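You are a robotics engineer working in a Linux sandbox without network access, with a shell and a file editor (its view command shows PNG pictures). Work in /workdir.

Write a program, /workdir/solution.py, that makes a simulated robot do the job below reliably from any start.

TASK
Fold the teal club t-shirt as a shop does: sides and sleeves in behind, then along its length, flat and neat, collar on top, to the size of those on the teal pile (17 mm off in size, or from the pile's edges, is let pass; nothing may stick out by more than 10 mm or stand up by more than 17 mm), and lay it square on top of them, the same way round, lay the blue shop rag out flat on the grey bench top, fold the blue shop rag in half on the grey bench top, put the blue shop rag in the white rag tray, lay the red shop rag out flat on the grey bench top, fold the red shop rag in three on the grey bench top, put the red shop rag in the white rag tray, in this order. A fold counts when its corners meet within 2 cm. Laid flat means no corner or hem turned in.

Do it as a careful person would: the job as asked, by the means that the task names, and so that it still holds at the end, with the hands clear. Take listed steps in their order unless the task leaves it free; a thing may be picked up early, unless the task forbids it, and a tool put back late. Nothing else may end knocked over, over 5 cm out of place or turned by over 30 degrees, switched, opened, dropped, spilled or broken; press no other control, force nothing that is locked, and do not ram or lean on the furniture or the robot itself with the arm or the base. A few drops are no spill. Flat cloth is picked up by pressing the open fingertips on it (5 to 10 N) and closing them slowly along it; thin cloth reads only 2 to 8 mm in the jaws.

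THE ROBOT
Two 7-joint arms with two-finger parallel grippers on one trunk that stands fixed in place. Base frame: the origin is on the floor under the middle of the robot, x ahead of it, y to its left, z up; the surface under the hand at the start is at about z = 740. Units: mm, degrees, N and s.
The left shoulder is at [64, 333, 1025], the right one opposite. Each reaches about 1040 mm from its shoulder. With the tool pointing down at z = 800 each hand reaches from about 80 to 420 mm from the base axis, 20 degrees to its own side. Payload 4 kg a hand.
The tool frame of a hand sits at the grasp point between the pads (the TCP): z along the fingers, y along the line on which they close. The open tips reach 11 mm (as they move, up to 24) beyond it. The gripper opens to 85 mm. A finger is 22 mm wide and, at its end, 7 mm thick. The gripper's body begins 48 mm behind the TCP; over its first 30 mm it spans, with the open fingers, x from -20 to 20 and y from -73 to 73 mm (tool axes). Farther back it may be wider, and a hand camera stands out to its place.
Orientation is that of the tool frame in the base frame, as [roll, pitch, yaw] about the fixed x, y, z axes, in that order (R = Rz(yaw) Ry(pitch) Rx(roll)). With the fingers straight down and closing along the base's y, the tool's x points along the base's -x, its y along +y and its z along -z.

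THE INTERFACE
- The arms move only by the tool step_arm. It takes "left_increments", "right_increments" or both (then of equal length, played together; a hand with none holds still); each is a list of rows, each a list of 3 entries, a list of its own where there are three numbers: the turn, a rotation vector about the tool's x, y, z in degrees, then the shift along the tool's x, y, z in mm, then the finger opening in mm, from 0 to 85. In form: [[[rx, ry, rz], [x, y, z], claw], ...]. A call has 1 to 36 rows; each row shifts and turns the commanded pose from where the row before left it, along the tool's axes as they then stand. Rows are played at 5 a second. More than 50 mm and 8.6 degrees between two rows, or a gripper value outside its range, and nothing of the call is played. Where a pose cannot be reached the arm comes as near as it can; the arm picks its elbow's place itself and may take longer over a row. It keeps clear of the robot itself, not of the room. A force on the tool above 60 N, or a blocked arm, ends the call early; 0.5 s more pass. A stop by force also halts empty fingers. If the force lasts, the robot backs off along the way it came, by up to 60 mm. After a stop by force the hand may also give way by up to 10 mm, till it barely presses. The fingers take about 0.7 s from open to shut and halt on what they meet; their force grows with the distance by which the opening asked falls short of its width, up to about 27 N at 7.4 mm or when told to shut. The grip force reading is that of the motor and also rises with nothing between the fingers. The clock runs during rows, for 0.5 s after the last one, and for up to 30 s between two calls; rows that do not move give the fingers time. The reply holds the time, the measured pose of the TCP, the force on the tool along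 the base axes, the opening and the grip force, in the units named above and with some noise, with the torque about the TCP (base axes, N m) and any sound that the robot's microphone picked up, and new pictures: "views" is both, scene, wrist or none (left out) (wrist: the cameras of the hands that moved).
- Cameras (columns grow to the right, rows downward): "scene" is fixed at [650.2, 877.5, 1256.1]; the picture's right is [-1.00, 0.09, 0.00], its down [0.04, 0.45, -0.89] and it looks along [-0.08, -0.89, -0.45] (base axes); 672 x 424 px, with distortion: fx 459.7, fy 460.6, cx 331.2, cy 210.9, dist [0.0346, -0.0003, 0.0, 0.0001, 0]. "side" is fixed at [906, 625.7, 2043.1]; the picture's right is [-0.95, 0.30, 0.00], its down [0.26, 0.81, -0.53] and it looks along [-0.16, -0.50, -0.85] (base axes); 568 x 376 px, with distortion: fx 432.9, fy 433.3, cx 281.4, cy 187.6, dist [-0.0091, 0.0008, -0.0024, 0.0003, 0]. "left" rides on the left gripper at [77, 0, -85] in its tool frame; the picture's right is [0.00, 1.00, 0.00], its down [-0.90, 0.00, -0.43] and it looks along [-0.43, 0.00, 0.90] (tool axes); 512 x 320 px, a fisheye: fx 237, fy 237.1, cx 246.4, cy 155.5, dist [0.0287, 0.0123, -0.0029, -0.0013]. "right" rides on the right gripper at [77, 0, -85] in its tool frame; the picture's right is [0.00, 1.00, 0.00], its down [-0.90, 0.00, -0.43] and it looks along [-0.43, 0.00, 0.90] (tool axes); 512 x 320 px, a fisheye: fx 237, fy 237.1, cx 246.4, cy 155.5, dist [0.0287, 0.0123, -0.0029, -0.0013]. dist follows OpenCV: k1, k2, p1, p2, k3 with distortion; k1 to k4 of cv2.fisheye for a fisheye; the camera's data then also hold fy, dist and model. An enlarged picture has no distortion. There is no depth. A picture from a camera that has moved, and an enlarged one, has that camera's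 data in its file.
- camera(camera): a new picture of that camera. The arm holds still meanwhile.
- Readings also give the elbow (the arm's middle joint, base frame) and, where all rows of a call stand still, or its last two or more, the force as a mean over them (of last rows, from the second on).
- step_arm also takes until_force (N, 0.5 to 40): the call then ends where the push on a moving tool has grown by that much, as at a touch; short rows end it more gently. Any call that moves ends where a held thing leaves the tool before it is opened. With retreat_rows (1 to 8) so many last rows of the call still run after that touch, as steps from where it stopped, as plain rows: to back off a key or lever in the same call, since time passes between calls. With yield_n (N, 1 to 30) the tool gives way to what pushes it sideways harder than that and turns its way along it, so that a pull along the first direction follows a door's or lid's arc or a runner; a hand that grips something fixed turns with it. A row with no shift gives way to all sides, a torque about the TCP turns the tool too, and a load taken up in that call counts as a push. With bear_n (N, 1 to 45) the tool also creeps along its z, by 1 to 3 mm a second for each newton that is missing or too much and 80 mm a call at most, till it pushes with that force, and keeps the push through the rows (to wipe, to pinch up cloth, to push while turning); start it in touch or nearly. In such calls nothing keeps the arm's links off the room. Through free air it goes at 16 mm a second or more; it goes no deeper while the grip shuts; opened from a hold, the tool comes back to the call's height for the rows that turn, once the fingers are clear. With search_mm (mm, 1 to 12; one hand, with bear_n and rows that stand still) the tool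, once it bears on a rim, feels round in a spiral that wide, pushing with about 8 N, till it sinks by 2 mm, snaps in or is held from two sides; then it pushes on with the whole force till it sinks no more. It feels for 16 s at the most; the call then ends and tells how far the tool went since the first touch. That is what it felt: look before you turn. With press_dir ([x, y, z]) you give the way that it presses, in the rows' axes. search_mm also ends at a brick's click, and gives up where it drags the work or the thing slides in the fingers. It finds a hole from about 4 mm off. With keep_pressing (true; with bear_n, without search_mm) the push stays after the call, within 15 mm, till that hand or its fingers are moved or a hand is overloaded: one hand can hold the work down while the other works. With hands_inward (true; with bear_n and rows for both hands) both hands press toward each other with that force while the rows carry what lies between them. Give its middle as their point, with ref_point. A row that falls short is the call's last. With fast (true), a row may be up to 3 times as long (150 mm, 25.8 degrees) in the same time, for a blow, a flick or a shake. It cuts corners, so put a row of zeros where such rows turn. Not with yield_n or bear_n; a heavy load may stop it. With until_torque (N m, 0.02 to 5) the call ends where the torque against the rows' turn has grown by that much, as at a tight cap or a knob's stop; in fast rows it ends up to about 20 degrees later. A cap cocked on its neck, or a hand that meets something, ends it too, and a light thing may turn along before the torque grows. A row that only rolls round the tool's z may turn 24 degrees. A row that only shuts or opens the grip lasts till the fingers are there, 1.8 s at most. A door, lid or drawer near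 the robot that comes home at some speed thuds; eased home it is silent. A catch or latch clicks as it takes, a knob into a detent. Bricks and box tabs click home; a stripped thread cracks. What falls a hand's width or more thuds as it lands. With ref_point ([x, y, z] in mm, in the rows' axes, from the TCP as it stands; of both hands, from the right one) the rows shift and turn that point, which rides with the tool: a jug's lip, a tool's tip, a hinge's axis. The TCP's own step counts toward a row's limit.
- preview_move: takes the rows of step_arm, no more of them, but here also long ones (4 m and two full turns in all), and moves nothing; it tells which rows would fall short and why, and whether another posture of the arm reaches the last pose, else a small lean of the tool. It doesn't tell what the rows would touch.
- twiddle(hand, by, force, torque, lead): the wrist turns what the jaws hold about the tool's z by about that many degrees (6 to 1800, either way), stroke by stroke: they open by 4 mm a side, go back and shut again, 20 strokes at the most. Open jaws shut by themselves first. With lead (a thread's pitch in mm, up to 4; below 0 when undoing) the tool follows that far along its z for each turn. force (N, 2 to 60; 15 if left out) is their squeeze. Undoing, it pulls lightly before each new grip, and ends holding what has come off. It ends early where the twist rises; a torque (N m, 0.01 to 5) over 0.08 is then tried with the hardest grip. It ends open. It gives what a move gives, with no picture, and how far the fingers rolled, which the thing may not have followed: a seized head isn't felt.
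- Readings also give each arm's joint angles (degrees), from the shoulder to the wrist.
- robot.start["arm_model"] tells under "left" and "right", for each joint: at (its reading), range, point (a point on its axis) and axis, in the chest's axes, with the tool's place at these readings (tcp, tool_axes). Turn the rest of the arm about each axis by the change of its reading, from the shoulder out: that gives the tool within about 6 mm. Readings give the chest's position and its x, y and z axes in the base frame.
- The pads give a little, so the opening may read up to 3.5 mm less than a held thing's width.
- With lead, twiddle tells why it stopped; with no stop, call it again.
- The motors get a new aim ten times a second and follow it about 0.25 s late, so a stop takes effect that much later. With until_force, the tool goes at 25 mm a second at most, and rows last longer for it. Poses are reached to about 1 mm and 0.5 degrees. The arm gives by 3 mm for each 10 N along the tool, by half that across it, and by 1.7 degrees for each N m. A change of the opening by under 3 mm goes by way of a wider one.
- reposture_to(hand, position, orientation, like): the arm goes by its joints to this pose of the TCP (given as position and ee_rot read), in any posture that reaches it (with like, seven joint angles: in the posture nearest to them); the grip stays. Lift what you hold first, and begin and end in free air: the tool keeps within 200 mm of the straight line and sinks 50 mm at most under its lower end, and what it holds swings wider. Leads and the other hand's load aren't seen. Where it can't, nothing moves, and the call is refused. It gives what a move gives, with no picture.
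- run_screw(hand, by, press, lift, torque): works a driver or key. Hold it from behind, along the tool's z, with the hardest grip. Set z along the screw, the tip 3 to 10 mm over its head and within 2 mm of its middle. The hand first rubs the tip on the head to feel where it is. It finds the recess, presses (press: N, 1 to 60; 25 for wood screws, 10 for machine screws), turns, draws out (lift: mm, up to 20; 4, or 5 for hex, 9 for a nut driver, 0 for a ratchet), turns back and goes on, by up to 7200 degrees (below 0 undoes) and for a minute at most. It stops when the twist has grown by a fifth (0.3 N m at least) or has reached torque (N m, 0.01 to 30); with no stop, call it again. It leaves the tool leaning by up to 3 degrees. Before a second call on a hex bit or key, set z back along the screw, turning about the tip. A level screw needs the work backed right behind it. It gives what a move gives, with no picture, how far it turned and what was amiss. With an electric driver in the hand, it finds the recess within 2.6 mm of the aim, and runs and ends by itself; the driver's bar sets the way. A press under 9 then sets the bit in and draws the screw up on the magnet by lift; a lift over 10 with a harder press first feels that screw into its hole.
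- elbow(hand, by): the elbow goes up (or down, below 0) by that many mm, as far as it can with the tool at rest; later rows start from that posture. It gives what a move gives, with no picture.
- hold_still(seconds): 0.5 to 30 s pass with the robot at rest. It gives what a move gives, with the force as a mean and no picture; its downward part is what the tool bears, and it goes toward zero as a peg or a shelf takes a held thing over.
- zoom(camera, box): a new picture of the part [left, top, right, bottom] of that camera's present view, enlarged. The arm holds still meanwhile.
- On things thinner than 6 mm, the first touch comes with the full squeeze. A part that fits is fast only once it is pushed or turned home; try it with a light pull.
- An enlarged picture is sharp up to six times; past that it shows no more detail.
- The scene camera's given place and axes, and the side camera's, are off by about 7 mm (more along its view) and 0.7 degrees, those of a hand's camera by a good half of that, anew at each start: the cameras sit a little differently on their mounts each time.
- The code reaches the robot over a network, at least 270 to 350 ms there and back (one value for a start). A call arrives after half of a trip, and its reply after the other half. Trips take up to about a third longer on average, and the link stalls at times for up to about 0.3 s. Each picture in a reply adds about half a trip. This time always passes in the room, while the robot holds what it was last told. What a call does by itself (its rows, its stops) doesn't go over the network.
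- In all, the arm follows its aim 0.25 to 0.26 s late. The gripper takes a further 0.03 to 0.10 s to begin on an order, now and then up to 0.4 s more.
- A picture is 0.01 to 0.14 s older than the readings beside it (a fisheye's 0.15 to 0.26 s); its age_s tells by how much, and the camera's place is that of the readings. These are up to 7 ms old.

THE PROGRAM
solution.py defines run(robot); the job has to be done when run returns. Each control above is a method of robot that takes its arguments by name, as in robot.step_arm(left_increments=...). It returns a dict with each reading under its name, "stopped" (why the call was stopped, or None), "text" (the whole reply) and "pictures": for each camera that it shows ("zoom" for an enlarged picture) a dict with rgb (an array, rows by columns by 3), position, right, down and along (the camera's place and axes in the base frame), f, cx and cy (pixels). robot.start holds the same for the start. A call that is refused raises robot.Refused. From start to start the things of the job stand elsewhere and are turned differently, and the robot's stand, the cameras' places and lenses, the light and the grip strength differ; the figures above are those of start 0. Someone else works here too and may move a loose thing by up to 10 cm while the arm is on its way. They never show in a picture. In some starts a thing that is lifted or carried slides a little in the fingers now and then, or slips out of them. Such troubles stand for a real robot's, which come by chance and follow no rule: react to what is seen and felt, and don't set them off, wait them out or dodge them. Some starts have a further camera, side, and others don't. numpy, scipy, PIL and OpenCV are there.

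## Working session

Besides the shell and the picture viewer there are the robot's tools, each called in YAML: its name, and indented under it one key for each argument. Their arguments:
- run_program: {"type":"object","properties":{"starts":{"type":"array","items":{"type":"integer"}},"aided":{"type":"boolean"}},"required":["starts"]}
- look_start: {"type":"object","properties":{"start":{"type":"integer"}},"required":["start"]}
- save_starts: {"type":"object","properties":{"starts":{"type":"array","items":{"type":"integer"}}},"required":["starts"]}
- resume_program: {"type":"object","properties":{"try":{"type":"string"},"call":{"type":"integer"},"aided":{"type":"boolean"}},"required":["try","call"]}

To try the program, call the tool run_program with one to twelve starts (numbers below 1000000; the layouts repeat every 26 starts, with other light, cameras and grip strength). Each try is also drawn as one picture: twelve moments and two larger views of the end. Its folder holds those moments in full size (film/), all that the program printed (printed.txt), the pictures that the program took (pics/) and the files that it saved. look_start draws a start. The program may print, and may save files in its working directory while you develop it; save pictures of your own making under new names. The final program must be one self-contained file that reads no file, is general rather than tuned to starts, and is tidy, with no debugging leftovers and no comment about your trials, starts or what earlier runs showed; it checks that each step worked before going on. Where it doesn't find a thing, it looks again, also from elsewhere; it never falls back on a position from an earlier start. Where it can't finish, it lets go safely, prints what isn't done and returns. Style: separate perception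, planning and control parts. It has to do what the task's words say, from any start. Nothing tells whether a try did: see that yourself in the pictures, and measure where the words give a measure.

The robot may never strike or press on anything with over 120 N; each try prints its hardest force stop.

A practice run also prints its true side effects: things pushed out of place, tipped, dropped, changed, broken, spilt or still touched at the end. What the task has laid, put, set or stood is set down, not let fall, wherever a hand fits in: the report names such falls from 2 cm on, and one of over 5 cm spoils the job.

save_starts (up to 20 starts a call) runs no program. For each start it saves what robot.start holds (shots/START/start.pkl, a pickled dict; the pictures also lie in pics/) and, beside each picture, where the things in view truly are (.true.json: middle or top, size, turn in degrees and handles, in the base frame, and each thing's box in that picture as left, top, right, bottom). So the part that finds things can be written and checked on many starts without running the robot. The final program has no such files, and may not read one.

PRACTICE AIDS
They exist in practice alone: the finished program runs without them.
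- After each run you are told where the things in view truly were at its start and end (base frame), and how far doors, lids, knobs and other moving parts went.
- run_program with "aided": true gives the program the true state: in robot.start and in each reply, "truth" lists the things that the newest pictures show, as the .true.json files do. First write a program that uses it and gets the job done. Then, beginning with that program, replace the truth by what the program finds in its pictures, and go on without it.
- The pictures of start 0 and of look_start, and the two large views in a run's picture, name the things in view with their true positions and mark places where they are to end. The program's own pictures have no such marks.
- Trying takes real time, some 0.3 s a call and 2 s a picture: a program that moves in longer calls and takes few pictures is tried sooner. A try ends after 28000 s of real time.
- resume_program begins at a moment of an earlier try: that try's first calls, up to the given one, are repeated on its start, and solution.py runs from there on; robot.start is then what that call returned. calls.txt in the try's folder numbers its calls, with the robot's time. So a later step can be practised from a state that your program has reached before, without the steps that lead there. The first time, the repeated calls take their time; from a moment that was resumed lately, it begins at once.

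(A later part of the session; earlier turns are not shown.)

```bash
cd /workdir; cat src/h_ctl.py src/i_eyes.py
```

```text
# ======================================================================================
# Control
# ======================================================================================

class Slip(Trouble):
    """The fingers did not get the cloth, or lost it."""


class Body:
    """Moves the arms along poses, after checking the way against the joints and the room."""

    CALL_ROWS = 36
    CLEAR = BENCH + 150

    def __init__(self, robot, room):
        self.robot, self.room = robot, room
        chest = np.array(robot.start["chest position"], float)
        self.arms = {h: Arm(robot.start["arm_model"][h], chest) for h in HANDS}
        self.reply = dict(robot.start)
        self.opening = {h: min(85.0, self.width(h)) for h in HANDS}

    def resting(self):
        """The balls of each arm at its resting place."""
        return {h: self.arms[h].balls(self.posture(h, self.rest(h))) for h in HANDS}

    def note(self, reply):
        self.reply.update(reply)
        return reply

    def joints(self, hand):
        return np.array(self.reply[hand + "_joint angles"], float)

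    def pose(self, hand):
        return self.arms[hand].pose_of(np.array(self.reply[hand + "_position"], float),
                                       self.reply[hand + "_ee_rot"], self.joints(hand))

    def tip(self, hand):
        pose = self.pose(hand)
        return pose[:3] + tool_axes(pose) @ fingertips(self.width(hand))

    def width(self, hand):
        return float(self.reply[hand + "_width"])

    def picture(self, hand):
        return self.note(self.robot.camera(camera=hand))["pictures"][hand]

    def enlarged(self, hand, box):
        return self.note(self.robot.zoom(camera=hand, box=[int(v) for v in box]))["pictures"]["zoom"]

    def passable(self, ways, twist=360.0):
        """Whether these ways can be gone; an arm that is too near to something may not come nearer."""
        now = {h: self.arms[h].balls(self.joints(h))[None] for h in HANDS}
        balls = dict(now)
        for hand, rows in in_step({h: self.pose(h) for h in ways}, ways, 55).items():
            traced = self.arms[hand].trace(self.joints(hand), rows, twist)
            if traced is None or self.room.arm_gap(traced[1]) < min(0, self.room.arm_gap(now[hand])) - 4:
                return False
            balls[hand] = traced[1]
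        return arms_apart(*balls.values()) > min(0, arms_apart(*now.values())) - 4

    def swing_gap(self, steps):
        """The least gap that is left when the arms go by their joints, one after the other, to these postures."""
        joints, gaps = {h: self.joints(h) for h in HANDS}, [0.0]
        for hand, _, posture in steps:
            balls, other = self.arms[hand].sweep(joints[hand], posture), self.arms[OTHER[hand]].balls(joints[OTHER[hand]])
            gaps += [self.room.arm_gap(balls) - min(0, self.room.arm_gap(balls[0])), balls[:, -1, 2].min() - BENCH - 85,
                     arms_apart(balls, other) - min(0, arms_apart(balls[0], other))]
            joints[hand] = posture
        return min(gaps)

    def swing(self, targets):
        """Brings the arms by their joints to poses and postures, if need be by way of their resting places."""
        rests = {h: (h, self.rest(h), self.posture(h, self.rest(h))) for h in HANDS}
        ends = {h: (h, *targets[h]) for h in HANDS}
        plans = [[rests[h] for h in first] + [ends[h] for h in order]
                 for count in range(3) for first in itertools.permutations(HANDS, count) for order in (HANDS, HANDS[::-1])]
        for steps in plans:
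            if self.swing_gap(steps) < -6:
                continue
            try:
                for hand, pose, posture in steps:
                    if np.abs(posture - self.joints(hand)).max() > 3:
                        angles = Rotation.from_matrix(tool_axes(pose)).as_euler("xyz", degrees=True)
                        self.note(self.robot.reposture_to(hand=hand, position=pose[:3].tolist(),
                                                          orientation=angles.tolist(), like=posture.tolist()))
            except self.robot.Refused:
                continue
            if all(length(self.pose(h)[:3] - targets[h][0][:3]) < 20 for h in HANDS):
                return True
        return False

    def posture(self, hand, pose):
        """Joint angles for a pose that keep the arm clear of the room."""
        arm = self.arms[hand]
        for swivel in (0, 35, -35, 70, -70):
            joints = arm.natural(pose, swivel)
            if joints is not None and self.room.arm_gap(arm.balls(joints)) > 0:
                return joints
        raise NoWay("the arm finds no posture there")

    def play(self, rows, openings=None, **options):
        """Plays rows of poses; openings gives a hand one opening, or one for each row. Tells why it stopped early."""
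        count = len(next(iter(rows.values())))
        claws = {h: np.broadcast_to((openings or {}).get(h, self.opening[h]), count) for h in rows}
        for first in range(0, count, self.CALL_ROWS):
            calls = {}
            for h in rows:
                last, steps = self.pose(h) if first == 0 else rows[h][first - 1], []
                for pose, claw in list(zip(rows[h], claws[h]))[first:first + self.CALL_ROWS]:
                    axes = tool_axes(last)
                    turn = np.degrees(turn_vector(axes.T @ tool_axes(pose)))
                    steps.append([turn.round(3).tolist(), (axes.T @ (pose[:3] - last[:3])).round(3).tolist(),
                                  round(float(claw), 2)])
                    last = pose
                calls[h + "_increments"] = steps
                self.opening[h] = steps[-1][2]
            try:
                stopped = self.note(self.robot.step_arm(**calls, **options))["stopped"]
            except self.robot.Refused as refusal:
                stopped = str(refusal) or "a move was refused"
            if stopped:
                return stopped
        return None

    def follow(self, ways, pace=45.0, openings=None, **options):
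        """Goes through the poses on straight lines."""
        return self.play(in_step({h: self.pose(h) for h in ways}, ways, pace), openings, **options)

    def go(self, ways, pace=45.0, openings=None, within=12.0):
        """Follows ways, and checks that their end was reached."""
        stopped = self.follow(ways, pace, openings)
        if stopped or any(length(self.pose(h)[:3] - ways[h][-1][:3]) > within for h in ways):
            raise Trouble(stopped or "an arm fell short")

    def above(self, hand, pose):
        """A pose over this one, clear of everything on the bench."""
        return pose if pose[2] >= self.CLEAR else self.arms[hand].posed((*pose[:2], self.CLEAR), pose[3], pose[4:])

    def aside(self, hand, poses, by):
        """A hand's pose drawn back toward its resting place and away from the other hand."""
        pose = poses[hand]
        way = self.rest(hand)[:2] - pose[:2]
        return shifted(pose, unit(unit(way) + 0.7 * unit(pose[:2] - poses[OTHER[hand]][:2])) * min(by, length(way) + 40))

    def rest(self, hand, yaw=None):
        """The hand's resting place, turned as nearly to a yaw as is easy."""
        place = (390.0, max(SIDE[hand] * 400.0, self.room.right + 150), 1080.0)
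        middle = self.arms[hand].mid_yaw(place)
        return self.arms[hand].posed(place, middle if yaw is None else np.clip(yaw, middle - 90, middle + 90))

    def travel(self, goals, openings, then=None, postures=None, retry=True):
        """Brings the empty hands to goals, in postures from which they can go on through then.

        postures are known to allow that. A hand without a goal goes out of the way.
        """
        goals = {h: goals[h] if h in goals else self.rest(h, self.pose(h)[3]) for h in HANDS}
        highs = {h: self.above(h, goals[h]) for h in HANDS}
        rises = {h: [self.above(h, self.pose(h))] for h in HANDS}
        steps = len(next(iter(then.values()))) if then else 0
        onward = {h: [goals[h]] + (then or {}).get(h, [goals[h]] * steps) for h in HANDS}
        if self.passable({h: rises[h] + [highs[h]] + onward[h] for h in HANDS}, 100 if retry else 360):
            self.go({h: rises[h] + [highs[h], goals[h]] for h in HANDS}, openings=openings)
            return
        if any(self.pose(h)[2] < self.CLEAR - 5 for h in HANDS):
            self.follow(rises)
            parting = {h: [self.aside(h, {k: self.pose(k) for k in HANDS}, 130)] for h in HANDS}
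            if arms_apart(*(self.arms[h].balls(self.joints(h)) for h in HANDS)) < 60 and self.passable(parting):
                self.follow(parting)
        if self.swing_in(goals, highs, postures or {}, openings):
            return
        if not retry:
            raise NoWay("the hands cannot get there")
        self.withdraw()
        self.travel(goals, openings, then, postures, retry=False)

    def swing_in(self, goals, highs, postures, openings):
        """Swings the arms to waiting places and goes on to the goals, with both hands at once or one by one."""
        for spreads in sorted(itertools.product((0, 130, 260, 390), repeat=2), key=sum):
            targets, balls = {}, {}
            for hand, spread in zip(HANDS, spreads):
                start = goals[hand] if hand in postures else highs[hand]
                known = postures[hand] if hand in postures else self.posture(hand, start)
                wait = self.aside(hand, highs, spread)
                traced = self.arms[hand].trace(known, [*np.linspace(start, highs[hand], 4), *np.linspace(highs[hand], wait, 6)])
                if traced and self.room.arm_gap(traced[1]) > -6:
                    targets[hand], balls[hand] = (wait, traced[0]), traced[1]
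            if len(targets) < 2:
                continue
            orders = [[HANDS]] * bool(arms_apart(*balls.values()) > -8)
            orders += [[(a,), (b,)] for a, b in itertools.permutations(HANDS)
                       if min(arms_apart(balls[a], balls[b][-1]), arms_apart(balls[a][0], balls[b]) + 18) > 10]
            if orders and self.swing(targets):
                for hands in orders[0]:
                    self.go({h: [highs[h], goals[h]] for h in hands}, openings=openings)
                return True
        return False

    def withdraw(self):
        """Raises the elbows and takes the hands to their resting places on straight lines, as far as they can go."""
        for hand in 2 * HANDS:
            if np.abs(self.joints(hand)[[0, 2]]).max() > 100:
                with contextlib.suppress(self.robot.Refused):
                    self.note(self.robot.elbow(hand=hand, by=150))
            pose = self.pose(hand)
            way = {hand: [self.above(hand, pose), self.rest(hand, pose[3])]}
            if length(pose[:3] - way[hand][-1][:3]) > 40 and self.passable(way):
                self.follow(way)


class Fingers:
    """Pinches cloth, carries it and lets it go."""

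    EMPTY = 0.6

    def __init__(self, body):
        self.body = body

    @staticmethod
    def ways(holds, stops):
        return {hold.hand: [hold.pose(stop) for stop in stops] for hold in holds}

    def pinch(self, holds):
        """Takes the grips, in postures that allow the stops to come; a hand that gets nothing tries again, wider."""
        body = self.body
        body.travel({hold.hand: hold.pinch for hold in holds}, {hold.hand: hold.grip.opening for hold in holds},
                    {hold.hand: hold.way for hold in holds}, {hold.hand: hold.posture for hold in holds})
        hook('hover', holds)
        self.shut(holds)
        for wider in (8, 14):
            empty = [hold for hold in holds if body.width(hold.hand) < (hold.grip.least if wider == 8 else self.EMPTY)]
            if empty:
                hook('again', [(hold.hand, body.width(hold.hand)) for hold in empty])
                again = {hold.hand: hold.pinch for hold in empty}
                body.follow({h: [shifted(body.pose(h), up=20)] for h in again})
                body.go({h: [shifted(pose, up=up) for up in (12, 12, 12, 0)] for h, pose in again.items()},
                        openings={hold.hand: hold.grip.opening + wider for hold in empty})
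                self.shut(empty)
        hook('pinched', holds)
        self.check(holds)

    def shut(self, holds):
        """Presses the open fingertips on the cloth and closes them along it."""
        body = self.body
        shares, sink = np.array([1, 1, 1, 1, *np.linspace(1, 0, V['n'] + 1)[1:], 0]), 5.0
        for _ in range(3):
            rows, openings = {}, {}
            for hold in holds:
                pose, width = body.pose(hold.hand), body.width(hold.hand)
                slide = hold.grip.slide * width / hold.grip.opening
                rows[hold.hand] = [shifted(pose, (1 - share) * slide + (0.3 * (k % 2), 0), -sink * min(k + 1, 2) / 2)
                                   for k, share in enumerate(shares)]
                openings[hold.hand] = shares * max(width, 0) * (width > 8)
            if not body.play(rows, openings, bear_n=V['press']):
                break
            shares, sink = shares[2:], 0.0

    def check(self, holds):
        if any(self.body.width(hold.hand) < self.EMPTY for hold in holds):
            raise Slip("the fingers are empty")

    def carry(self, holds, stops, first=False):
        body = self.body
        ways, paces = self.ways(holds, stops), [stop.pace for stop in stops]
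        if first:
            ways, paces = {h: [shifted(body.pose(h), up=16)] + way for h, way in ways.items()}, [16] + paces
        try:
            if V['film']:
                for k, pace in enumerate(paces):
                    body.go({h: [way[k]] for h, way in ways.items()}, pace, within=30)
                    hook('film', holds)
            else:
                body.go(ways, paces, within=30)
        finally:
            self.check(holds)

    def stretch(self, holds, most):
        """Draws the hands apart till the cloth is taut, and tells how far apart they then are."""
        body = self.body
        a, b = (body.tip(hold.hand)[:2] for hold in holds)
        apart = unit(a - b) * max(most - length(a - b), 10) / 2
        body.follow({hold.hand: [shifted(body.pose(hold.hand), sign * apart)] for hold, sign in zip(holds, (1, -1))},
                    pace=5, until_force=V['taut'])
        self.check(holds)
        a, b = (body.tip(hold.hand)[:2] for hold in holds)
        return length(a - b)

    def let_go(self, holds, move):
        hook('laid', holds)
        (self.unroll if move.unroll else self.stroke)(holds, move)
        hook('released', holds)

    def stroke(self, holds, move):
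        """Opens the fingers and strokes the edge of the cloth outward as they leave it."""
        body = self.body
        path = [(0, 0)] * 2 + [(move.stroke * k / 3, move.rise * k / 3) for k in (1, 2, 3)] * (move.stroke > 0)
        path += [(move.stroke, 16), (move.stroke, 56)]
        body.play({hold.hand: [shifted(body.pose(hold.hand), out * way, up) for out, up in path]
                   for hold, way in zip(holds, move.ways)},
                  {hold.hand: max(move.opening, body.width(hold.hand) + 17) for hold in holds})

    def unroll(self, holds, move):
        """Sets the fingers down, draws the cloth back with the inner one till its edge lies flat, and forward again."""
        body = self.body
        rows, openings = {}, {}
        for hold, way in zip(holds, move.ways):
            pose, out = body.pose(hold.hand), rotated(hold.grip.outward, move.stops[-1].turn)
            jaws = unit(tool_axes(pose)[:2, 1])
            jaws *= np.sign(jaws @ out)
            back = -move.back * out
            path = [(np.array([0.3 * (k % 2), 0]), 0) for k in range(3)]
            path += [(back * k / 5, move.opening * k / 5) for k in range(1, 6)]
            path += [(back + (move.stroke * way - back) * k / 5, move.opening) for k in range(6)]
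            rows[hold.hand] = [shifted(pose, inner + jaws * opening / 2, -2) for inner, opening in path]
            openings[hold.hand] = np.array([opening for _, opening in path], float)
        if body.play(rows, openings, bear_n=V['kpress']):
            body.play({h: [body.pose(h)] * 3 for h in rows}, dict.fromkeys(rows, move.opening))
        body.follow({h: [shifted(body.pose(h), up=45)] for h in rows})

    def iron(self, hold):
        """Pins the cloth with the inner finger and slides the outer one out over its edge."""
        body, hand, grip, axes = self.body, hold.hand, hold.grip, tool_axes(hold.pinch)
        jaws = unit(axes[:2, 1]) * np.sign(axes[:2, 1] @ grip.outward)

        def pose(opening, height):
            shift = axes @ (fingertips(grip.opening) - fingertips(opening))
            return shifted(hold.pinch, shift[:2] + jaws * (opening - grip.opening) / 2, shift[2] + height - Stance.HOVER)

        body.travel({hand: pose(8, 35)}, {hand: 8}, {hand: [pose(8, 5)]}, {hand: hold.posture})
        body.go({hand: [pose(8, 5)]})
        openings = np.concatenate([[8] * 4, np.linspace(8, grip.opening, 10), [grip.opening]])
        body.play({hand: [shifted(pose(opening, 0), (0.3 * (k % 2), 0)) for k, opening in enumerate(openings)]},
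                  {hand: openings}, bear_n=V['ipress'])
        body.follow({hand: [shifted(body.pose(hand), up=45)]})

    def pat(self, hold, stops):
        """Takes the shut fingers through stops."""
        self.body.travel({hold.hand: hold.pinch}, {hold.hand: 2}, {hold.hand: hold.way}, {hold.hand: hold.posture})
        self.body.go(self.ways([hold], stops), 48)

    def put_down(self):
        """Lowers whatever the hands still hold, over the middle of the bench if they can, and opens them."""
        body, room = self.body, self.body.room
        shut = [h for h in HANDS if body.opening[h] < 1]
        full = [h for h in shut if body.width(h) > self.EMPTY]
        if not shut:
            return
        tips = {h: body.tip(h) for h in shut}
        if full and max(tips[h][2] for h in full) > BENCH + 60:
            middle = np.mean([tips[h][:2] for h in full], axis=0)
            for share in (1, 0.5, 0):
                shift, ways = share * (np.clip(middle, (480, -60), (620, 160)) - middle), {}
                for h, tip in tips.items():
                    place = tip[:2] + shift
                    near = min(box.distance(place) for box in (room.pile, room.tray)) < 50
                    low = (PILE_TOP + 15 if near else BENCH + 20) + 130 * (h not in full)
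                    ways[h] = [body.arms[h].posed((*place, z), body.pose(h)[3], point=fingertips()) for z in (tip[2], low)]
                if body.passable(ways):
                    body.follow(ways)
                    break
        body.play({h: [shifted(body.pose(h), up=up) for up in (0, 0, 15, 45)] for h in shut}, dict.fromkeys(shut, 34))


class Eyes:
    """Takes the hands' cameras to where they are needed and keeps the room up to date."""

    WHOLE = Grid((170, -760), (1010, 860), 3.0)
    SEARCH = [Box(centre, (1, 0), (380, 520)).outline()
              for centre in itertools.product((430, 760), (0, 400, -350))]

    def __init__(self, body):
        self.body, self.room = body, body.room
        self.mounts, self.colours, self.sample = {}, {}, None

    def view(self, hand, picture):
        return View(picture, self.mounts[hand], self.colours[hand])

    def survey(self):
        """Looks over the bench, calibrates the cameras and finds everything."""
        body, room, shots = self.body, self.room, []
        for x, ys, height, turn in ((480, (460, -330), 540, 0), (620, (290, -290), 480, 80), (660, (200, -200), 270, -50)):
            yaws = {h: 180 - turn * SIDE[h] for h in HANDS}
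            body.travel({h: body.arms[h].posed((x, y, BENCH + height), yaws[h], -10 * direction(yaws[h]), CAMERA_ON_TOOL)
                         for h, y in zip(HANDS, ys)}, dict.fromkeys(HANDS, 85))
            shots += [(h, body.picture(h)) for h in HANDS]
            room.right = bench_end(Sight(self.WHOLE, BENCH, [View(shots[1][1], bench_colour=bench_colour(View(shots[1][1])))]), -1) + 15
        self.mounts = calibrate(shots)
        self.colours = {h: bench_colour(View(picture)) for h, picture in shots[2:4]}
        views = [self.view(*shot) for shot in shots]
        self.sample = views[0]
        room.left = bench_end(Sight(self.WHOLE, BENCH, views[:1]), 1)
        room.right = bench_end(Sight(self.WHOLE, BENCH, views[1:2]), -1)
        self.note_pile(views[0])
        self.note_tray(views[1])
        if not room.pile:
            self.search("pile", self.note_pile)
        if not room.tray:
            self.search("tray", self.note_tray)
        sight = Sight(self.WHOLE, BENCH + 3, views[:4])
        for cloth in CLOTHS:
            mask = self.patch(sight, cloth)
            if mask is not None:
                room.cloths[cloth] = Shape(sight, mask)

    def glance(self, outline):
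        """A view of as much of an outline as can be seen at once, and the hand that has it."""
        for hand, pose in camera_poses(self.body.arms, self.sample, outline)[:6]:
            try:
                self.body.travel({hand: pose}, dict.fromkeys(HANDS, 85))
            except Trouble:
                continue
            return hand, self.view(hand, self.body.picture(hand))
        raise Trouble("no camera can be brought there")

    def closer(self, hand, view, outline, z):
        """An enlarged view of an outline."""
        spots = view.project(outline, z)
        size = np.array(view.rgb.shape[1::-1]) - 1
        box = [*np.clip(spots.min(0) - 10, 0, size - 40), *np.clip(spots.max(0) + 10, 40, size)]
        return self.view(hand, self.body.enlarged(hand, box))

    def search(self, name, note, first=()):
        for outline in [*first, *self.SEARCH]:
            hand, view = self.glance(outline)
            if note(view):
                return hand, view
        raise Trouble(f"the {name} is not to be found")

    def note_pile(self, view):
        known = self.room.pile
        found = find_pile(Sight(self.WHOLE, PILE_TOP, [view]), known.centre if known else None)
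        if found and view.sees(found.outline(5), PILE_TOP).all() and np.abs(found.size - PILE_SIZE).max() < 22:
            self.room.pile = found
            return True
        return False

    def note_tray(self, view):
        wall = view.meet(view.rays((400.0, self.room.right), BENCH), TRAY_RIM)[1]
        found = find_tray(Sight(self.WHOLE, TRAY_RIM, [view]), wall)
        if found and view.sees(found.outline(), TRAY_RIM).sum() >= 3:
            self.room.tray = found
            return True
        return False

    def pile(self):
        hand, view = self.search("pile", self.note_pile, [self.room.pile.outline(50)] * 2)
        box = self.room.pile
        close = self.closer(hand, view, box.outline(20), PILE_TOP)
        self.room.pile = find_pile(Sight(Grid.around(box.outline(), 40, 1.0), PILE_TOP, [view, close])) or box
        return self.room.pile

    def tray(self):
        self.search("tray", self.note_tray, [self.room.tray.outline(30)] * 2)
        return self.room.tray

    def patch(self, sight, cloth, with_pile=False):
        places = sight.grid.places()
        without = (places[..., 1] > self.room.left + 60) | (places[..., 1] < self.room.right - 30)
        if cloth == "teal" and not with_pile:
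            without |= sight.taken_by(self.room.pile, PILE_TOP)
        found = sight.cloths(cloth, 4000, without)
        return found[0] if found else None

    def look(self, cloth, expected=None, z=BENCH + 3, with_pile=False):
        """The shape of a cloth, from as many views as it takes to see all of it."""
        if expected is None and cloth in self.room.cloths:
            expected = self.room.cloths[cloth].rim
        areas = list(self.SEARCH) if expected is None else [Box.around(expected, (1, 0)).outline(25), *self.SEARCH]
        views, outline = [], None
        for _ in range(len(areas) + 2):
            if outline is None and not areas:
                break
            hand, view = self.glance(areas.pop(0) if outline is None else outline)
            views.append(view)
            sight = Sight(self.WHOLE, z, views)
            mask = self.patch(sight, cloth, with_pile)
            if mask is None:
                continue
            cut, points = sight.cut_off(mask), sight.grid.points(mask)
            if len(cut) and len(views) < 4:
                outline = Box.around(cut, (1, 0)).outline(70)
                continue
            views.append(self.closer(hand, view, points, z))
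            sight = Sight(Grid.around(points, 70, 1.0), z, views)
            mask = self.patch(sight, cloth, with_pile)
            if mask is not None:
                self.room.cloths[cloth] = Shape(sight, mask)
                hook('look', cloth, self.room.cloths[cloth], views)
                return self.room.cloths[cloth]
        raise Trouble(f"the {CLOTHS[cloth]} is not to be found")
```

```bash
cd /workdir; cat src/j_moves.py src/k_job.py
```

```text
# ======================================================================================
# The job
# ======================================================================================

def outline_points(polygon, step=40.0):
    """Points along a polygon's sides."""
    return np.concatenate([np.linspace(a, b, 1 + int(length(b - a) / step), endpoint=False)
                           for a, b in zip(polygon, np.roll(polygon, -1, 0))])


def cover_points(polygon):
    """Points along a polygon's sides, and a few within."""
    rim = outline_points(polygon)
    return np.concatenate([rim, (rim[::3] + rim.mean(0)) / 2])


def within_reach(place):
    return np.clip(place, (270, -420), (790, 560))


class Worker:
    """The moves that the job is made of. Each returns where the cloth should then lie."""

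    def __init__(self, robot):
        self.room = Room()
        self.body = Body(robot, self.room)
        self.eyes = Eyes(self.body)
        self.fingers = Fingers(self.body)

    def holds(self, move):
        if move.finger_gap(self.room) < 4:
            return None
        return plan_holds(self.body.arms, self.body.resting(), self.room, move.grips, move.stops)

    def take(self, name, moves):
        """Pinches the cloth for the first of these moves that the arms allow."""
        for move in moves:
            holds = self.holds(move)
            if holds:
                hook('plan', name, move.grips, holds, move.stops)
                with contextlib.suppress(NoWay):
                    self.fingers.pinch(holds)
                    return holds, move
        raise NoWay(f"the hands cannot {name}")

    def move(self, name, moves):
        holds, move = self.take(name, moves)
        self.fingers.carry(holds, move.stops, first=True)
        self.fingers.let_go(holds, move)
        return move.result

    def iron(self, tip, outward):
        """Smooths a corner of a cloth outward."""
        grip = Grip(tip - 9 * outward, outward, 62, 0, play=20, dip=V['idip'])
        holds = self.holds(Move([grip], [Stop(grip.spot, BENCH + 50)], outward, 0))
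        if holds:
            hook('plan', 'iron', [grip], holds, holds[0].stops)
            self.fingers.iron(holds[0])

    def pat(self, spots, floor):
        """Pats a cloth flat at these spots."""
        stops = [Stop(spot, floor + height) for spot in spots for height in (47, V['plow'], V['plow'], 47)]
        holds = self.holds(Move([Grip(spots[0], (0, 1), 2, 0, play=60, floor=floor + 45)], stops, (0, 1), 0))
        if holds:
            hook('plan', 'pat', [holds[0].grip], holds, stops)
            self.fingers.pat(holds[0], stops)

    def draw_out(self, cloth, shape, grips, hang, home, bearings):
        """Lifts a cloth by the first of these grips that a hand can take, and lays it down drawn out long."""
        footprint = cover_points(np.array([(0, 30), (0, -30), (-hang / 2, -110), (-hang, -80), (-hang, 80), (-hang / 2, 110)]))

        def bother(places, bearing):
            return 0.3 * np.linalg.norm(places - direction(bearing) * hang / 2 - home, axis=1)

        def moves():
            placings = list(itertools.islice(self.room.placings(cloth, footprint, bearings, bother), 8))
            for some in (placings[:4], placings[4:]):
                for grip, (end, bearing, _) in itertools.product(grips, some):
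                    above = within_reach(end - direction(bearing) * (hang + V['drag1']))
                    stops = hang_stops([grip], shape.centre, hang + grip.floor - BENCH, above[None], 0)
                    stops += lay_stops(end[None], bearing, length(end - above), 0)
                    yield Move([grip], stops, direction(bearing), 20, result=(end + rotated(footprint, bearing), end))

        return self.move(f"draw the {CLOTHS[cloth]} out", moves())

    def lay_out(self, cloth, shape, grips, footprint, home, lead=None, wanted=None, targets=None, span=None, unroll=False, most=None):
        """Lifts a cloth by two grips, draws it taut and lays it down with the grips ahead.

        The footprint is the cloth as it should lie behind the grips. lead is the way that the cloth
        must go, as it lies now, for the right face to come up, and wanted is the best bearing.
        targets, if given, are the only places and bearings to choose from.
        """
        hang, middle = -footprint[:, 0].min(), (footprint.min(0) + footprint.max(0)) / 2
        gap = grips[0].held - grips[1].held
        line, span, footprint = unit(gap), span or length(gap), cover_points(footprint)

        def turn_for(bearing):
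            if lead is None:
                return wrap(bearing - heading(left_of(line)), 180)
            return wrap(bearing - heading(left_of(line) * np.sign(left_of(line) @ lead)))

        def crosses(bearing):
            apart = [rotated(gap, turn)[1] for turn in np.linspace(0, turn_for(bearing), 9)]
            return min(apart) < -115 and max(apart) > 115

        def bother(places, bearing):
            behind = places - direction(bearing) * (hang + 20)
            askew = abs(wrap(bearing, 180)) * 0.8 if wanted is None else abs(wrap(bearing - wanted)) * 1.5
            return (0.3 * np.linalg.norm(places + rotated(middle, bearing) - home, axis=1) + askew
                    + 0.6 * np.linalg.norm(behind - within_reach(behind), axis=1)
                    + 0.6 * np.linalg.norm(places - np.clip(places, (300, -300), (680, 330)), axis=1)
                    + 4 * max(abs(turn_for(bearing)) - 100, 0) + 1000 * crosses(bearing))

        def planned(end, bearing, width):
            turn, way = turn_for(bearing), direction(bearing)
            above = within_reach(end - way * (hang + V['drag2']))
            apart = np.outer((0.5, -0.5), rotated(line, turn))
            stops = hang_stops(grips, shape.centre, hang + grips[0].floor - BENCH, above + apart * min(span - 8, length(gap) + 30), turn)
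            stops += [Stop(above + apart * width, stops[-1].heights, turn)]
            stops += lay_stops(end + apart * width, bearing, length(end - above), turn)
            return Move(grips, stops, [unit(way + side) for side in apart], V['uforth'] if unroll else V['wipe'], unroll, (end, bearing))

        if not self.holds(Move(grips, [Stop([grip.held for grip in grips], PILE_TOP + 60)], line, 0)):
            targets = []
        elif targets is None:
            targets = itertools.islice(self.room.placings(cloth, footprint, range(0, 360, 15), bother), 10)
        holds, move = self.take(f"lay the {CLOTHS[cloth]} out", (
            planned(end, bearing, span) for end, bearing, *_ in targets if abs(turn_for(bearing)) < 135 and not crosses(bearing)))
        end, bearing = move.result
        self.fingers.carry(holds, move.stops[:-3], first=True)
        width = self.fingers.stretch(holds, most or span + 70) - V['slack']
        hook('span', span, width)
        move = planned(end, bearing, width)
        self.fingers.carry(holds, move.stops[-3:])
        self.fingers.let_go(holds, move)
        return end + rotated(footprint, bearing)


def farthest_tips(shape, place, count=4):
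    """The outline's tips that lie farthest from a place, well apart from each other."""
    tips = []
    for point in shape.rim[np.argsort(-np.linalg.norm(shape.rim - place, axis=1))]:
        if len(tips) < count and all(length(point - tip) > 70 for tip in tips):
            tips.append(point)
    return tips


def two_ends(shape):
    first = farthest_tips(shape, shape.centre, 1)[0]
    second = farthest_tips(shape, first, 1)[0]
    return farthest_tips(shape, second, 1)[0], second


def third_tip(shape, a, b):
    """The point of the outline that lies farthest from the line through two others."""
    return shape.rim[np.abs((shape.rim - a) @ left_of(unit(b - a))).argmax()]


def tip_grip(shape, tip, opening=44, **options):
    return Grip.across(tip, shape.outward(tip), opening, opening - 9, play=45, **options)


def top_grips(room, spot):
    """Grips that take the top layer of a cloth, away from its edges."""
    return [Grip(spot, direction(angle), 46, 23, play=45, floor=room.floor_at(spot)) for angle in (0, 90)]


def is_free(shape, lie, point):
    """Whether a point of the pattern's outline shows where it should, clear of the other layer."""
    return lie.clearance(point) > 12 and abs(shape.inside(lie.at(point))) < 28


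def as_planned(place, outward, reach):
    """Stands in for Shape.edge where a move is only thought through."""
    return place


def shoulder(across):
    half = np.array(SHIRT_HALF[3:6], float)
    return np.array([np.interp(abs(across), half[:, 1], half[:, 0]), across])


def side_folds(edge, lie, side, crease, outward):
    """The ways to fold one side of the shirt, with its sleeve, in over the line through crease."""
    grips = [Grip.across(edge(lie.spread((down, side * across)), outward, 50), outward, V['sw'], V['sd'], play=25, slide=V['sslide'], least=V['sleast'])
             for down, across in ((V['cuff'], 231), (V['hemd'], 157))]
    goals = [grip.edge - 2 * ((grip.edge - crease) @ outward + more) * outward for grip, more in zip(grips, (V['bulge'], V['bulge'] + V['taper']))]
    return (Move(grips, fold_stops(grips, goals, BENCH + V['sfloor'], lean), -outward, V['swipe'], opening=V['sopen'], rise=V['srise']) for lean in (V['slean'], 12))


def hem_folds(edge, strip):
    """The ways to fold the hem of the strip, whose axis points to the collar, up toward the collar."""
    crease = strip.at(strip.size[0] / 2 - V['L'], 0)
    grips = [Grip.across(edge(strip.at(-strip.size[0] / 2, across), -strip.axis, 30), -strip.axis, V['mw'], V['md'], play=25, slide=V['mslide'])
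             for across in (V['hemw'], -V['hemw'])]
    goals = [grip.edge + 2 * ((crease - grip.edge) @ strip.axis - V['hbulge']) * strip.axis for grip in grips]
    return (Move(grips, fold_stops(grips, goals, BENCH + V['hfloor'], lean), strip.axis, V['mwipe']) for lean in (30, 12, 0))


def fold_grips(edge, packet):
    """Grips on the fold that the packet's axis points to."""
    return [Grip.across(edge(packet.at(packet.size[0] / 2, across), packet.axis, 25), packet.axis, V['pw'], V['pd'], play=20, slide=V['pslide'], dip=V['pdip'])
            for across in (V['ps'], -V['ps'])]


def pile_transfers(edge, packet, pile):
    """The ways to lift the packet by its fold and lay it on the pile, turned over."""
    grips, goal = fold_grips(edge, packet), Box(pile.at(V['pback'], 0), -pile.axis, packet.size)
    for lean in sorted({V['tlean'], V['tlean'] / 2, 0}, reverse=True):
        yield Move(grips, transfer_stops(grips, packet, goal, PILE_TOP + V['pfloor'], True, lean), goal.axis, V['pwipe'], result=goal, opening=30)


class ShirtWork:
    """Lays the shirt flat, face down; folds it; and turns it over onto the pile."""

    HOME = np.array([520.0, 20.0])
    DETOUR = 500.0

    def __init__(self, worker):
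        self.worker, self.eyes, self.room = worker, worker.eyes, worker.room
        self.cloth, self.name = "teal", CLOTHS["teal"]
        self.lies, self.limit = [], math.inf

    def clear_pile(self):
        """Takes any rag that lies on the pile or against it out of the way."""
        for cloth in ("blue", "red"):
            for _ in range(4):
                shape = self.room.cloths.get(cloth)
                if shape and self.room.pile.distance(shape.rim).min() > 45:
                    break
                shape = self.eyes.look(cloth)
                grips = [tip_grip(shape, tip) for tip in farthest_tips(shape, self.room.pile.centre)
                         if self.room.pile.distance(tip) > 45]
                expected = None
                try:
                    expected, _ = self.worker.draw_out(cloth, shape, grips + top_grips(self.room, shape.middle), 330,
                                                       np.array([800.0, self.room.left - 200]), range(0, 360, 30))
                except Trouble as trouble:
                    hook('trouble', trouble)
                    self.worker.fingers.put_down()
                self.eyes.look(cloth, expected)

    def cost(self, moves):
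        """What the first of these moves that the arms allow would cost them; infinite if there is none."""
        return next((holds[0].cost + 60 * rank for rank, holds in enumerate(map(self.worker.holds, moves)) if holds), math.inf)

    def effort(self, lie):
        """What it would cost the arms to fold the shirt from where it lies flat, and to put it away."""
        down, half, total = direction(lie.angle), V['W'] / 2, 0.0
        folds = [side_folds(as_planned, lie, side, lie.at((0, side * half)), side * left_of(down)) for side in (1, -1)]
        for moves in folds + [hem_folds(as_planned, Box(lie.at((SHIRT_LENGTH / 2, 0)), -down, (SHIRT_LENGTH, 2 * half)))]:
            total += self.cost(moves)
            if total == math.inf:
                return total
        packet = Box(lie.at((V['L'] / 2, 0)), down, (V['L'], 2 * half))
        return total + min(self.cost(pile_transfers(as_planned, packet, self.room.pile)), self.DETOUR)

    def good_lies(self):
        """The lies of the flat shirt from which all of the folding can be done; the easiest first."""
        def bother(places, bearing):
            middles, hems = (places + direction(bearing) * SHIRT_LENGTH * share for share in (0.5, 1))
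            return (0.3 * np.linalg.norm(middles - self.HOME, axis=1) + np.maximum(hems[:, 0] - 780, 0)
                    + 0.3 * abs(wrap(bearing, 180)) + 0.3 * abs(wrap(bearing - heading(self.room.pile.axis))))

        found = []
        for bearings in (range(-75, 76, 15), range(135, 226, 15)):
            placings = self.room.placings("teal", cover_points((SHIRT - (5, 0)) * (1, 1.06)), bearings, bother)
            for origin, angle, cost in itertools.islice(placings, 12):
                lie = Lie(SHIRT, *origin, angle)
                found.append((cost + self.effort(lie), lie))
                if sum(cost < self.DETOUR for cost, _ in found) >= 5:
                    break
            if sum(cost < self.DETOUR for cost, _ in found) >= 2:
                break
        hook('lies', *['%.0f:%d,%d,%d' % (cost, *lie.origin, lie.angle) for cost, lie in found])
        found.sort(key=lambda entry: entry[0])
        self.limit = found[0][0] + 130
        return [lie for cost, lie in found if cost < self.limit]

    def flatten(self, expected=None, done=()):
        done = list(done)
        self.lies = self.lies or self.good_lies()
        for count in range(V['moves']):
            shape = self.eyes.look("teal", expected)
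            flat, creased = shape.fit(SHIRT)
            lie = creased if creased.score > flat.score + 0.035 else flat
            hook('fit', shape, lie, flat, creased)
            hook('gaps', shape.inside(flat.spread(SHIRT[[2, 5, 6, 9, 10, 13, 14, 17]])))
            if flat.score > V['sflat'] - 0.01 * (count > 10) and not shape.printed:
                if self.effort(flat) < self.limit + 20 * count:
                    return shape, flat
                self.lies.sort(key=lambda good: length(good.origin - flat.origin) < 50 and abs(wrap(good.angle - flat.angle)) < 15)
            try:
                expected, move = self.open(shape, lie, done)
            except Trouble as trouble:
                hook('trouble', trouble)
                self.worker.fingers.put_down()
                expected, move = None, ("slip", None)
            done.append(move)
        raise Trouble("the t-shirt does not come to lie flat")

    def lays(self, shape, lie):
        """The ways to lay the shirt out by its shoulders or by the corners of its hem, as arguments of lay_out."""
        shoulders, hems = [shoulder(V['U']), shoulder(-V['U'])], [SHIRT[9], SHIRT[10]]
        for kind, pair, ahead in (("shoulders", shoulders, -1), ("hem", hems, 1)):
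            if all(is_free(shape, lie, p) for p in pair) and lie.over(pair[0]) == lie.over(pair[1]):
                face_up = shape.printed == (lie.over(pair[0]) == lie.over((150, 0)))
                ways = [lie.way(p, (ahead, (0.45 if ahead < 0 else 1) * np.sign(p[1]))) for p in pair]
                edges = [(shape.edge if ahead < 0 else shape.tip)(lie.at(p), way, 35) for p, way in zip(pair, ways)]
                line, bearing = pair[0][0] - 20 * ahead, 90 - 90 * ahead
                yield kind, dict(grips=[Grip.across(edge, way, V['lw'], V['ld']) for edge, way in zip(edges, ways)],
                                 footprint=(SHIRT * (1, 1.08) - (line, 0)) * ahead, home=self.HOME,
                                 wanted=bearing + (self.lies[0].angle if self.lies else 0),
                                 lead=lie.way(pair[0], (ahead, 0)) * (-1 if face_up else 1), span=2 * pair[0][1] - 20,
                                 targets=[(good.at((line, 0)), good.angle + bearing) for good in self.lies])

    def open(self, shape, lie, done):
        """One move toward having the shirt flat, face down and in a good lie.

        done holds the moves so far: their kind and the place held.
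        """
        worker, kinds = self.worker, [move[0] for move in done]
        misled = shape.area < 100000 and len(kinds) > 1 and set(kinds[-2:]) <= {"shoulders", "hem"}
        lays = list(self.lays(shape, lie)) if lie.score > 0.84 and not misled else []
        lays += [(kind, dict(lay, targets=None)) for kind, lay in lays]
        for kind, lay in sorted(lays, key=lambda entry: kinds[-1:] == [entry[0]]):
            if kinds[-2:] != [kind] * 2:
                with contextlib.suppress(NoWay):
                    hook('kind', kind)
                    return worker.lay_out("teal", shape, **lay), (kind, None)
        ends, drawn = two_ends(shape), kinds[-1:] == ["draw"]
        third = third_tip(shape, *ends)
        if drawn and (length(ends[0] - ends[1]) > 465 or kinds[-2:] == ["draw"] * 2):
            with contextlib.suppress(NoWay):
                hook('kind', 'ends')
                return worker.lay_out("teal", shape, [tip_grip(shape, tip, V['ew']) for tip in ends],
                                      np.array([(0.0, 265), (0, -265), (-300, -150), (-300, 150)]), self.HOME, most=580), ("ends", None)
        if not drawn and shape.area > 60000 and kinds[-2:] != ["third"] * 2:
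            for end in sorted(ends, key=lambda end: -length(end - third)):
                with contextlib.suppress(NoWay):
                    hook('kind', 'third')
                    return worker.lay_out("teal", shape, [tip_grip(shape, tip, V['ew']) for tip in (third, end)],
                                          np.array([(0.0, 230), (0, -230), (-390, -160), (-390, 160)]), self.HOME, most=560), ("third", None)
        tips = farthest_tips(shape, done[-1][1] if drawn else shape.centre)
        if not drawn and shape.area > 60000:
            tips.insert(0, third)
        if not done and V['clear']:
            tips = [corner.tip for corner in shape.corners() if corner.flaw < 20] + tips
        hook('kind', 'draw')
        return self.draw(shape, [tip_grip(shape, tip, V['dw'], least=0.6) for tip in tips] + top_grips(self.room, shape.middle))

    def draw(self, shape, grips):
        expected, place = self.worker.draw_out("teal", shape, grips, 520, self.HOME + (60, 0), (90, 270, 75, 105, 255, 285))
        return expected, ("draw", place)

    def fold(self, shape, lie):
        """Folds the flat shirt; gives its shape and its box, whose axis points away from the collar."""
        worker, out = self.worker, left_of(direction(lie.angle))
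        worker.move("fold the first side", side_folds(shape.edge, lie, 1, lie.at((0, V['W'] / 2 + V['first'])), out))
        shape = self.eyes.look("teal")
        crease = np.array([shape.edge(lie.at((down, V['W'] / 2 - 10)), out, 50) for down in np.linspace(70, 400, 12)])
        hook('crease', (crease - lie.origin) @ out)
        down = rotated(unit(crease[6:10].mean(0) - crease[:4].mean(0)), math.degrees(V['taper'] / 280))
        moved = shape.refit(SHIRT, [*lie.origin, lie.angle, heading(out), V['W'] / 2])
        hook('fit', shape, moved, lie, moved)
        if moved.score > 0.92 and abs(wrap(moved.angle - lie.angle)) < 15:
            hook('moved', (moved.origin - lie.origin) @ out, moved.angle - lie.angle)
            lie = moved
        worker.move("fold the second side", side_folds(shape.edge, lie, -1, crease[:5].mean(0) - left_of(down) * V['W2'], -left_of(down)))
        shape = self.eyes.look("teal", z=BENCH + 6)
        strip = shape.box(-down).reaching(shape.rim)
        hook('box', strip)
        if V['pat1']:
            worker.pat([strip.at(strip.size[0] / 2 - down, across * way) for down, way in ((90, 1), (120, -1), (150, 1))
                        for across in (-45, -15, 15, 45)], BENCH)
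            shape = self.eyes.look("teal", z=BENCH + 6)
            strip = shape.box(strip.axis).reaching(shape.rim)
        worker.move("fold the hem up", hem_folds(shape.edge, strip))
        return self.look_at_packet(Box(strip.at((strip.size[0] - V['L']) / 2, 0), -strip.axis, (V['L'], V['W'])))

    def turns(self, shape, packet):
        """Moves that put the packet down elsewhere on the bench; first those to where it can go on the pile from."""
        grips, pile = fold_grips(shape.edge, packet), self.room.pile

        def bother(places, bearing):
            return (0.4 * np.linalg.norm(places - self.HOME, axis=1) + abs(wrap(bearing - heading(pile.axis)))
                    + 3 * max(abs(wrap(bearing - heading(packet.axis))) - 90, 0))

        footprint = cover_points(Box((0, 0), (1, 0), packet.size + 60).outline())
        goals = [Box(place, direction(bearing), packet.size) for place, bearing, _ in
                 itertools.islice(self.room.placings("teal", footprint, range(0, 360, 15), bother), 8)]
        handy = (goal for goal in goals if self.cost(pile_transfers(as_planned, goal, pile)) < math.inf)
        for goal in itertools.chain(handy, goals):
            yield Move(grips, transfer_stops(grips, packet, goal, BENCH + 4), goal.axis, 20, result=goal, opening=30)

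    def put_away(self, shape, packet):
        pile = self.eyes.pile()
        for _ in range(3):
            if self.cost(pile_transfers(shape.edge, packet, pile)) < math.inf:
                break
            goal = self.worker.move("turn the t-shirt", self.turns(shape, packet))
            shape, packet = self.look_at_packet(goal)
        self.worker.move("put the t-shirt on the pile", pile_transfers(shape.edge, packet, pile))
        return self.look_at_pile()

    def look_at_pile(self):
        pile = self.room.pile
        shape = self.eyes.look("teal", pile.outline(10), z=PILE_TOP + 12, with_pile=True)
        local = pile.local(shape.rim)
        hook('box', Box(pile.at(*(local.max(0) + local.min(0)) / 2), pile.axis, np.ptp(local, axis=0)), local.min(0), local.max(0), pile.centre, heading(pile.axis))
        return shape

    def look_at_packet(self, expected):
        """The packet's shape and its box, whose axis points to its fold."""
        shape = self.eyes.look("teal", expected.outline(), z=BENCH + 10)
        box = shape.box(-expected.axis).reaching(shape.rim)
        hook('box', box)
        return shape, Box(box.centre, -box.axis, box.size)
```

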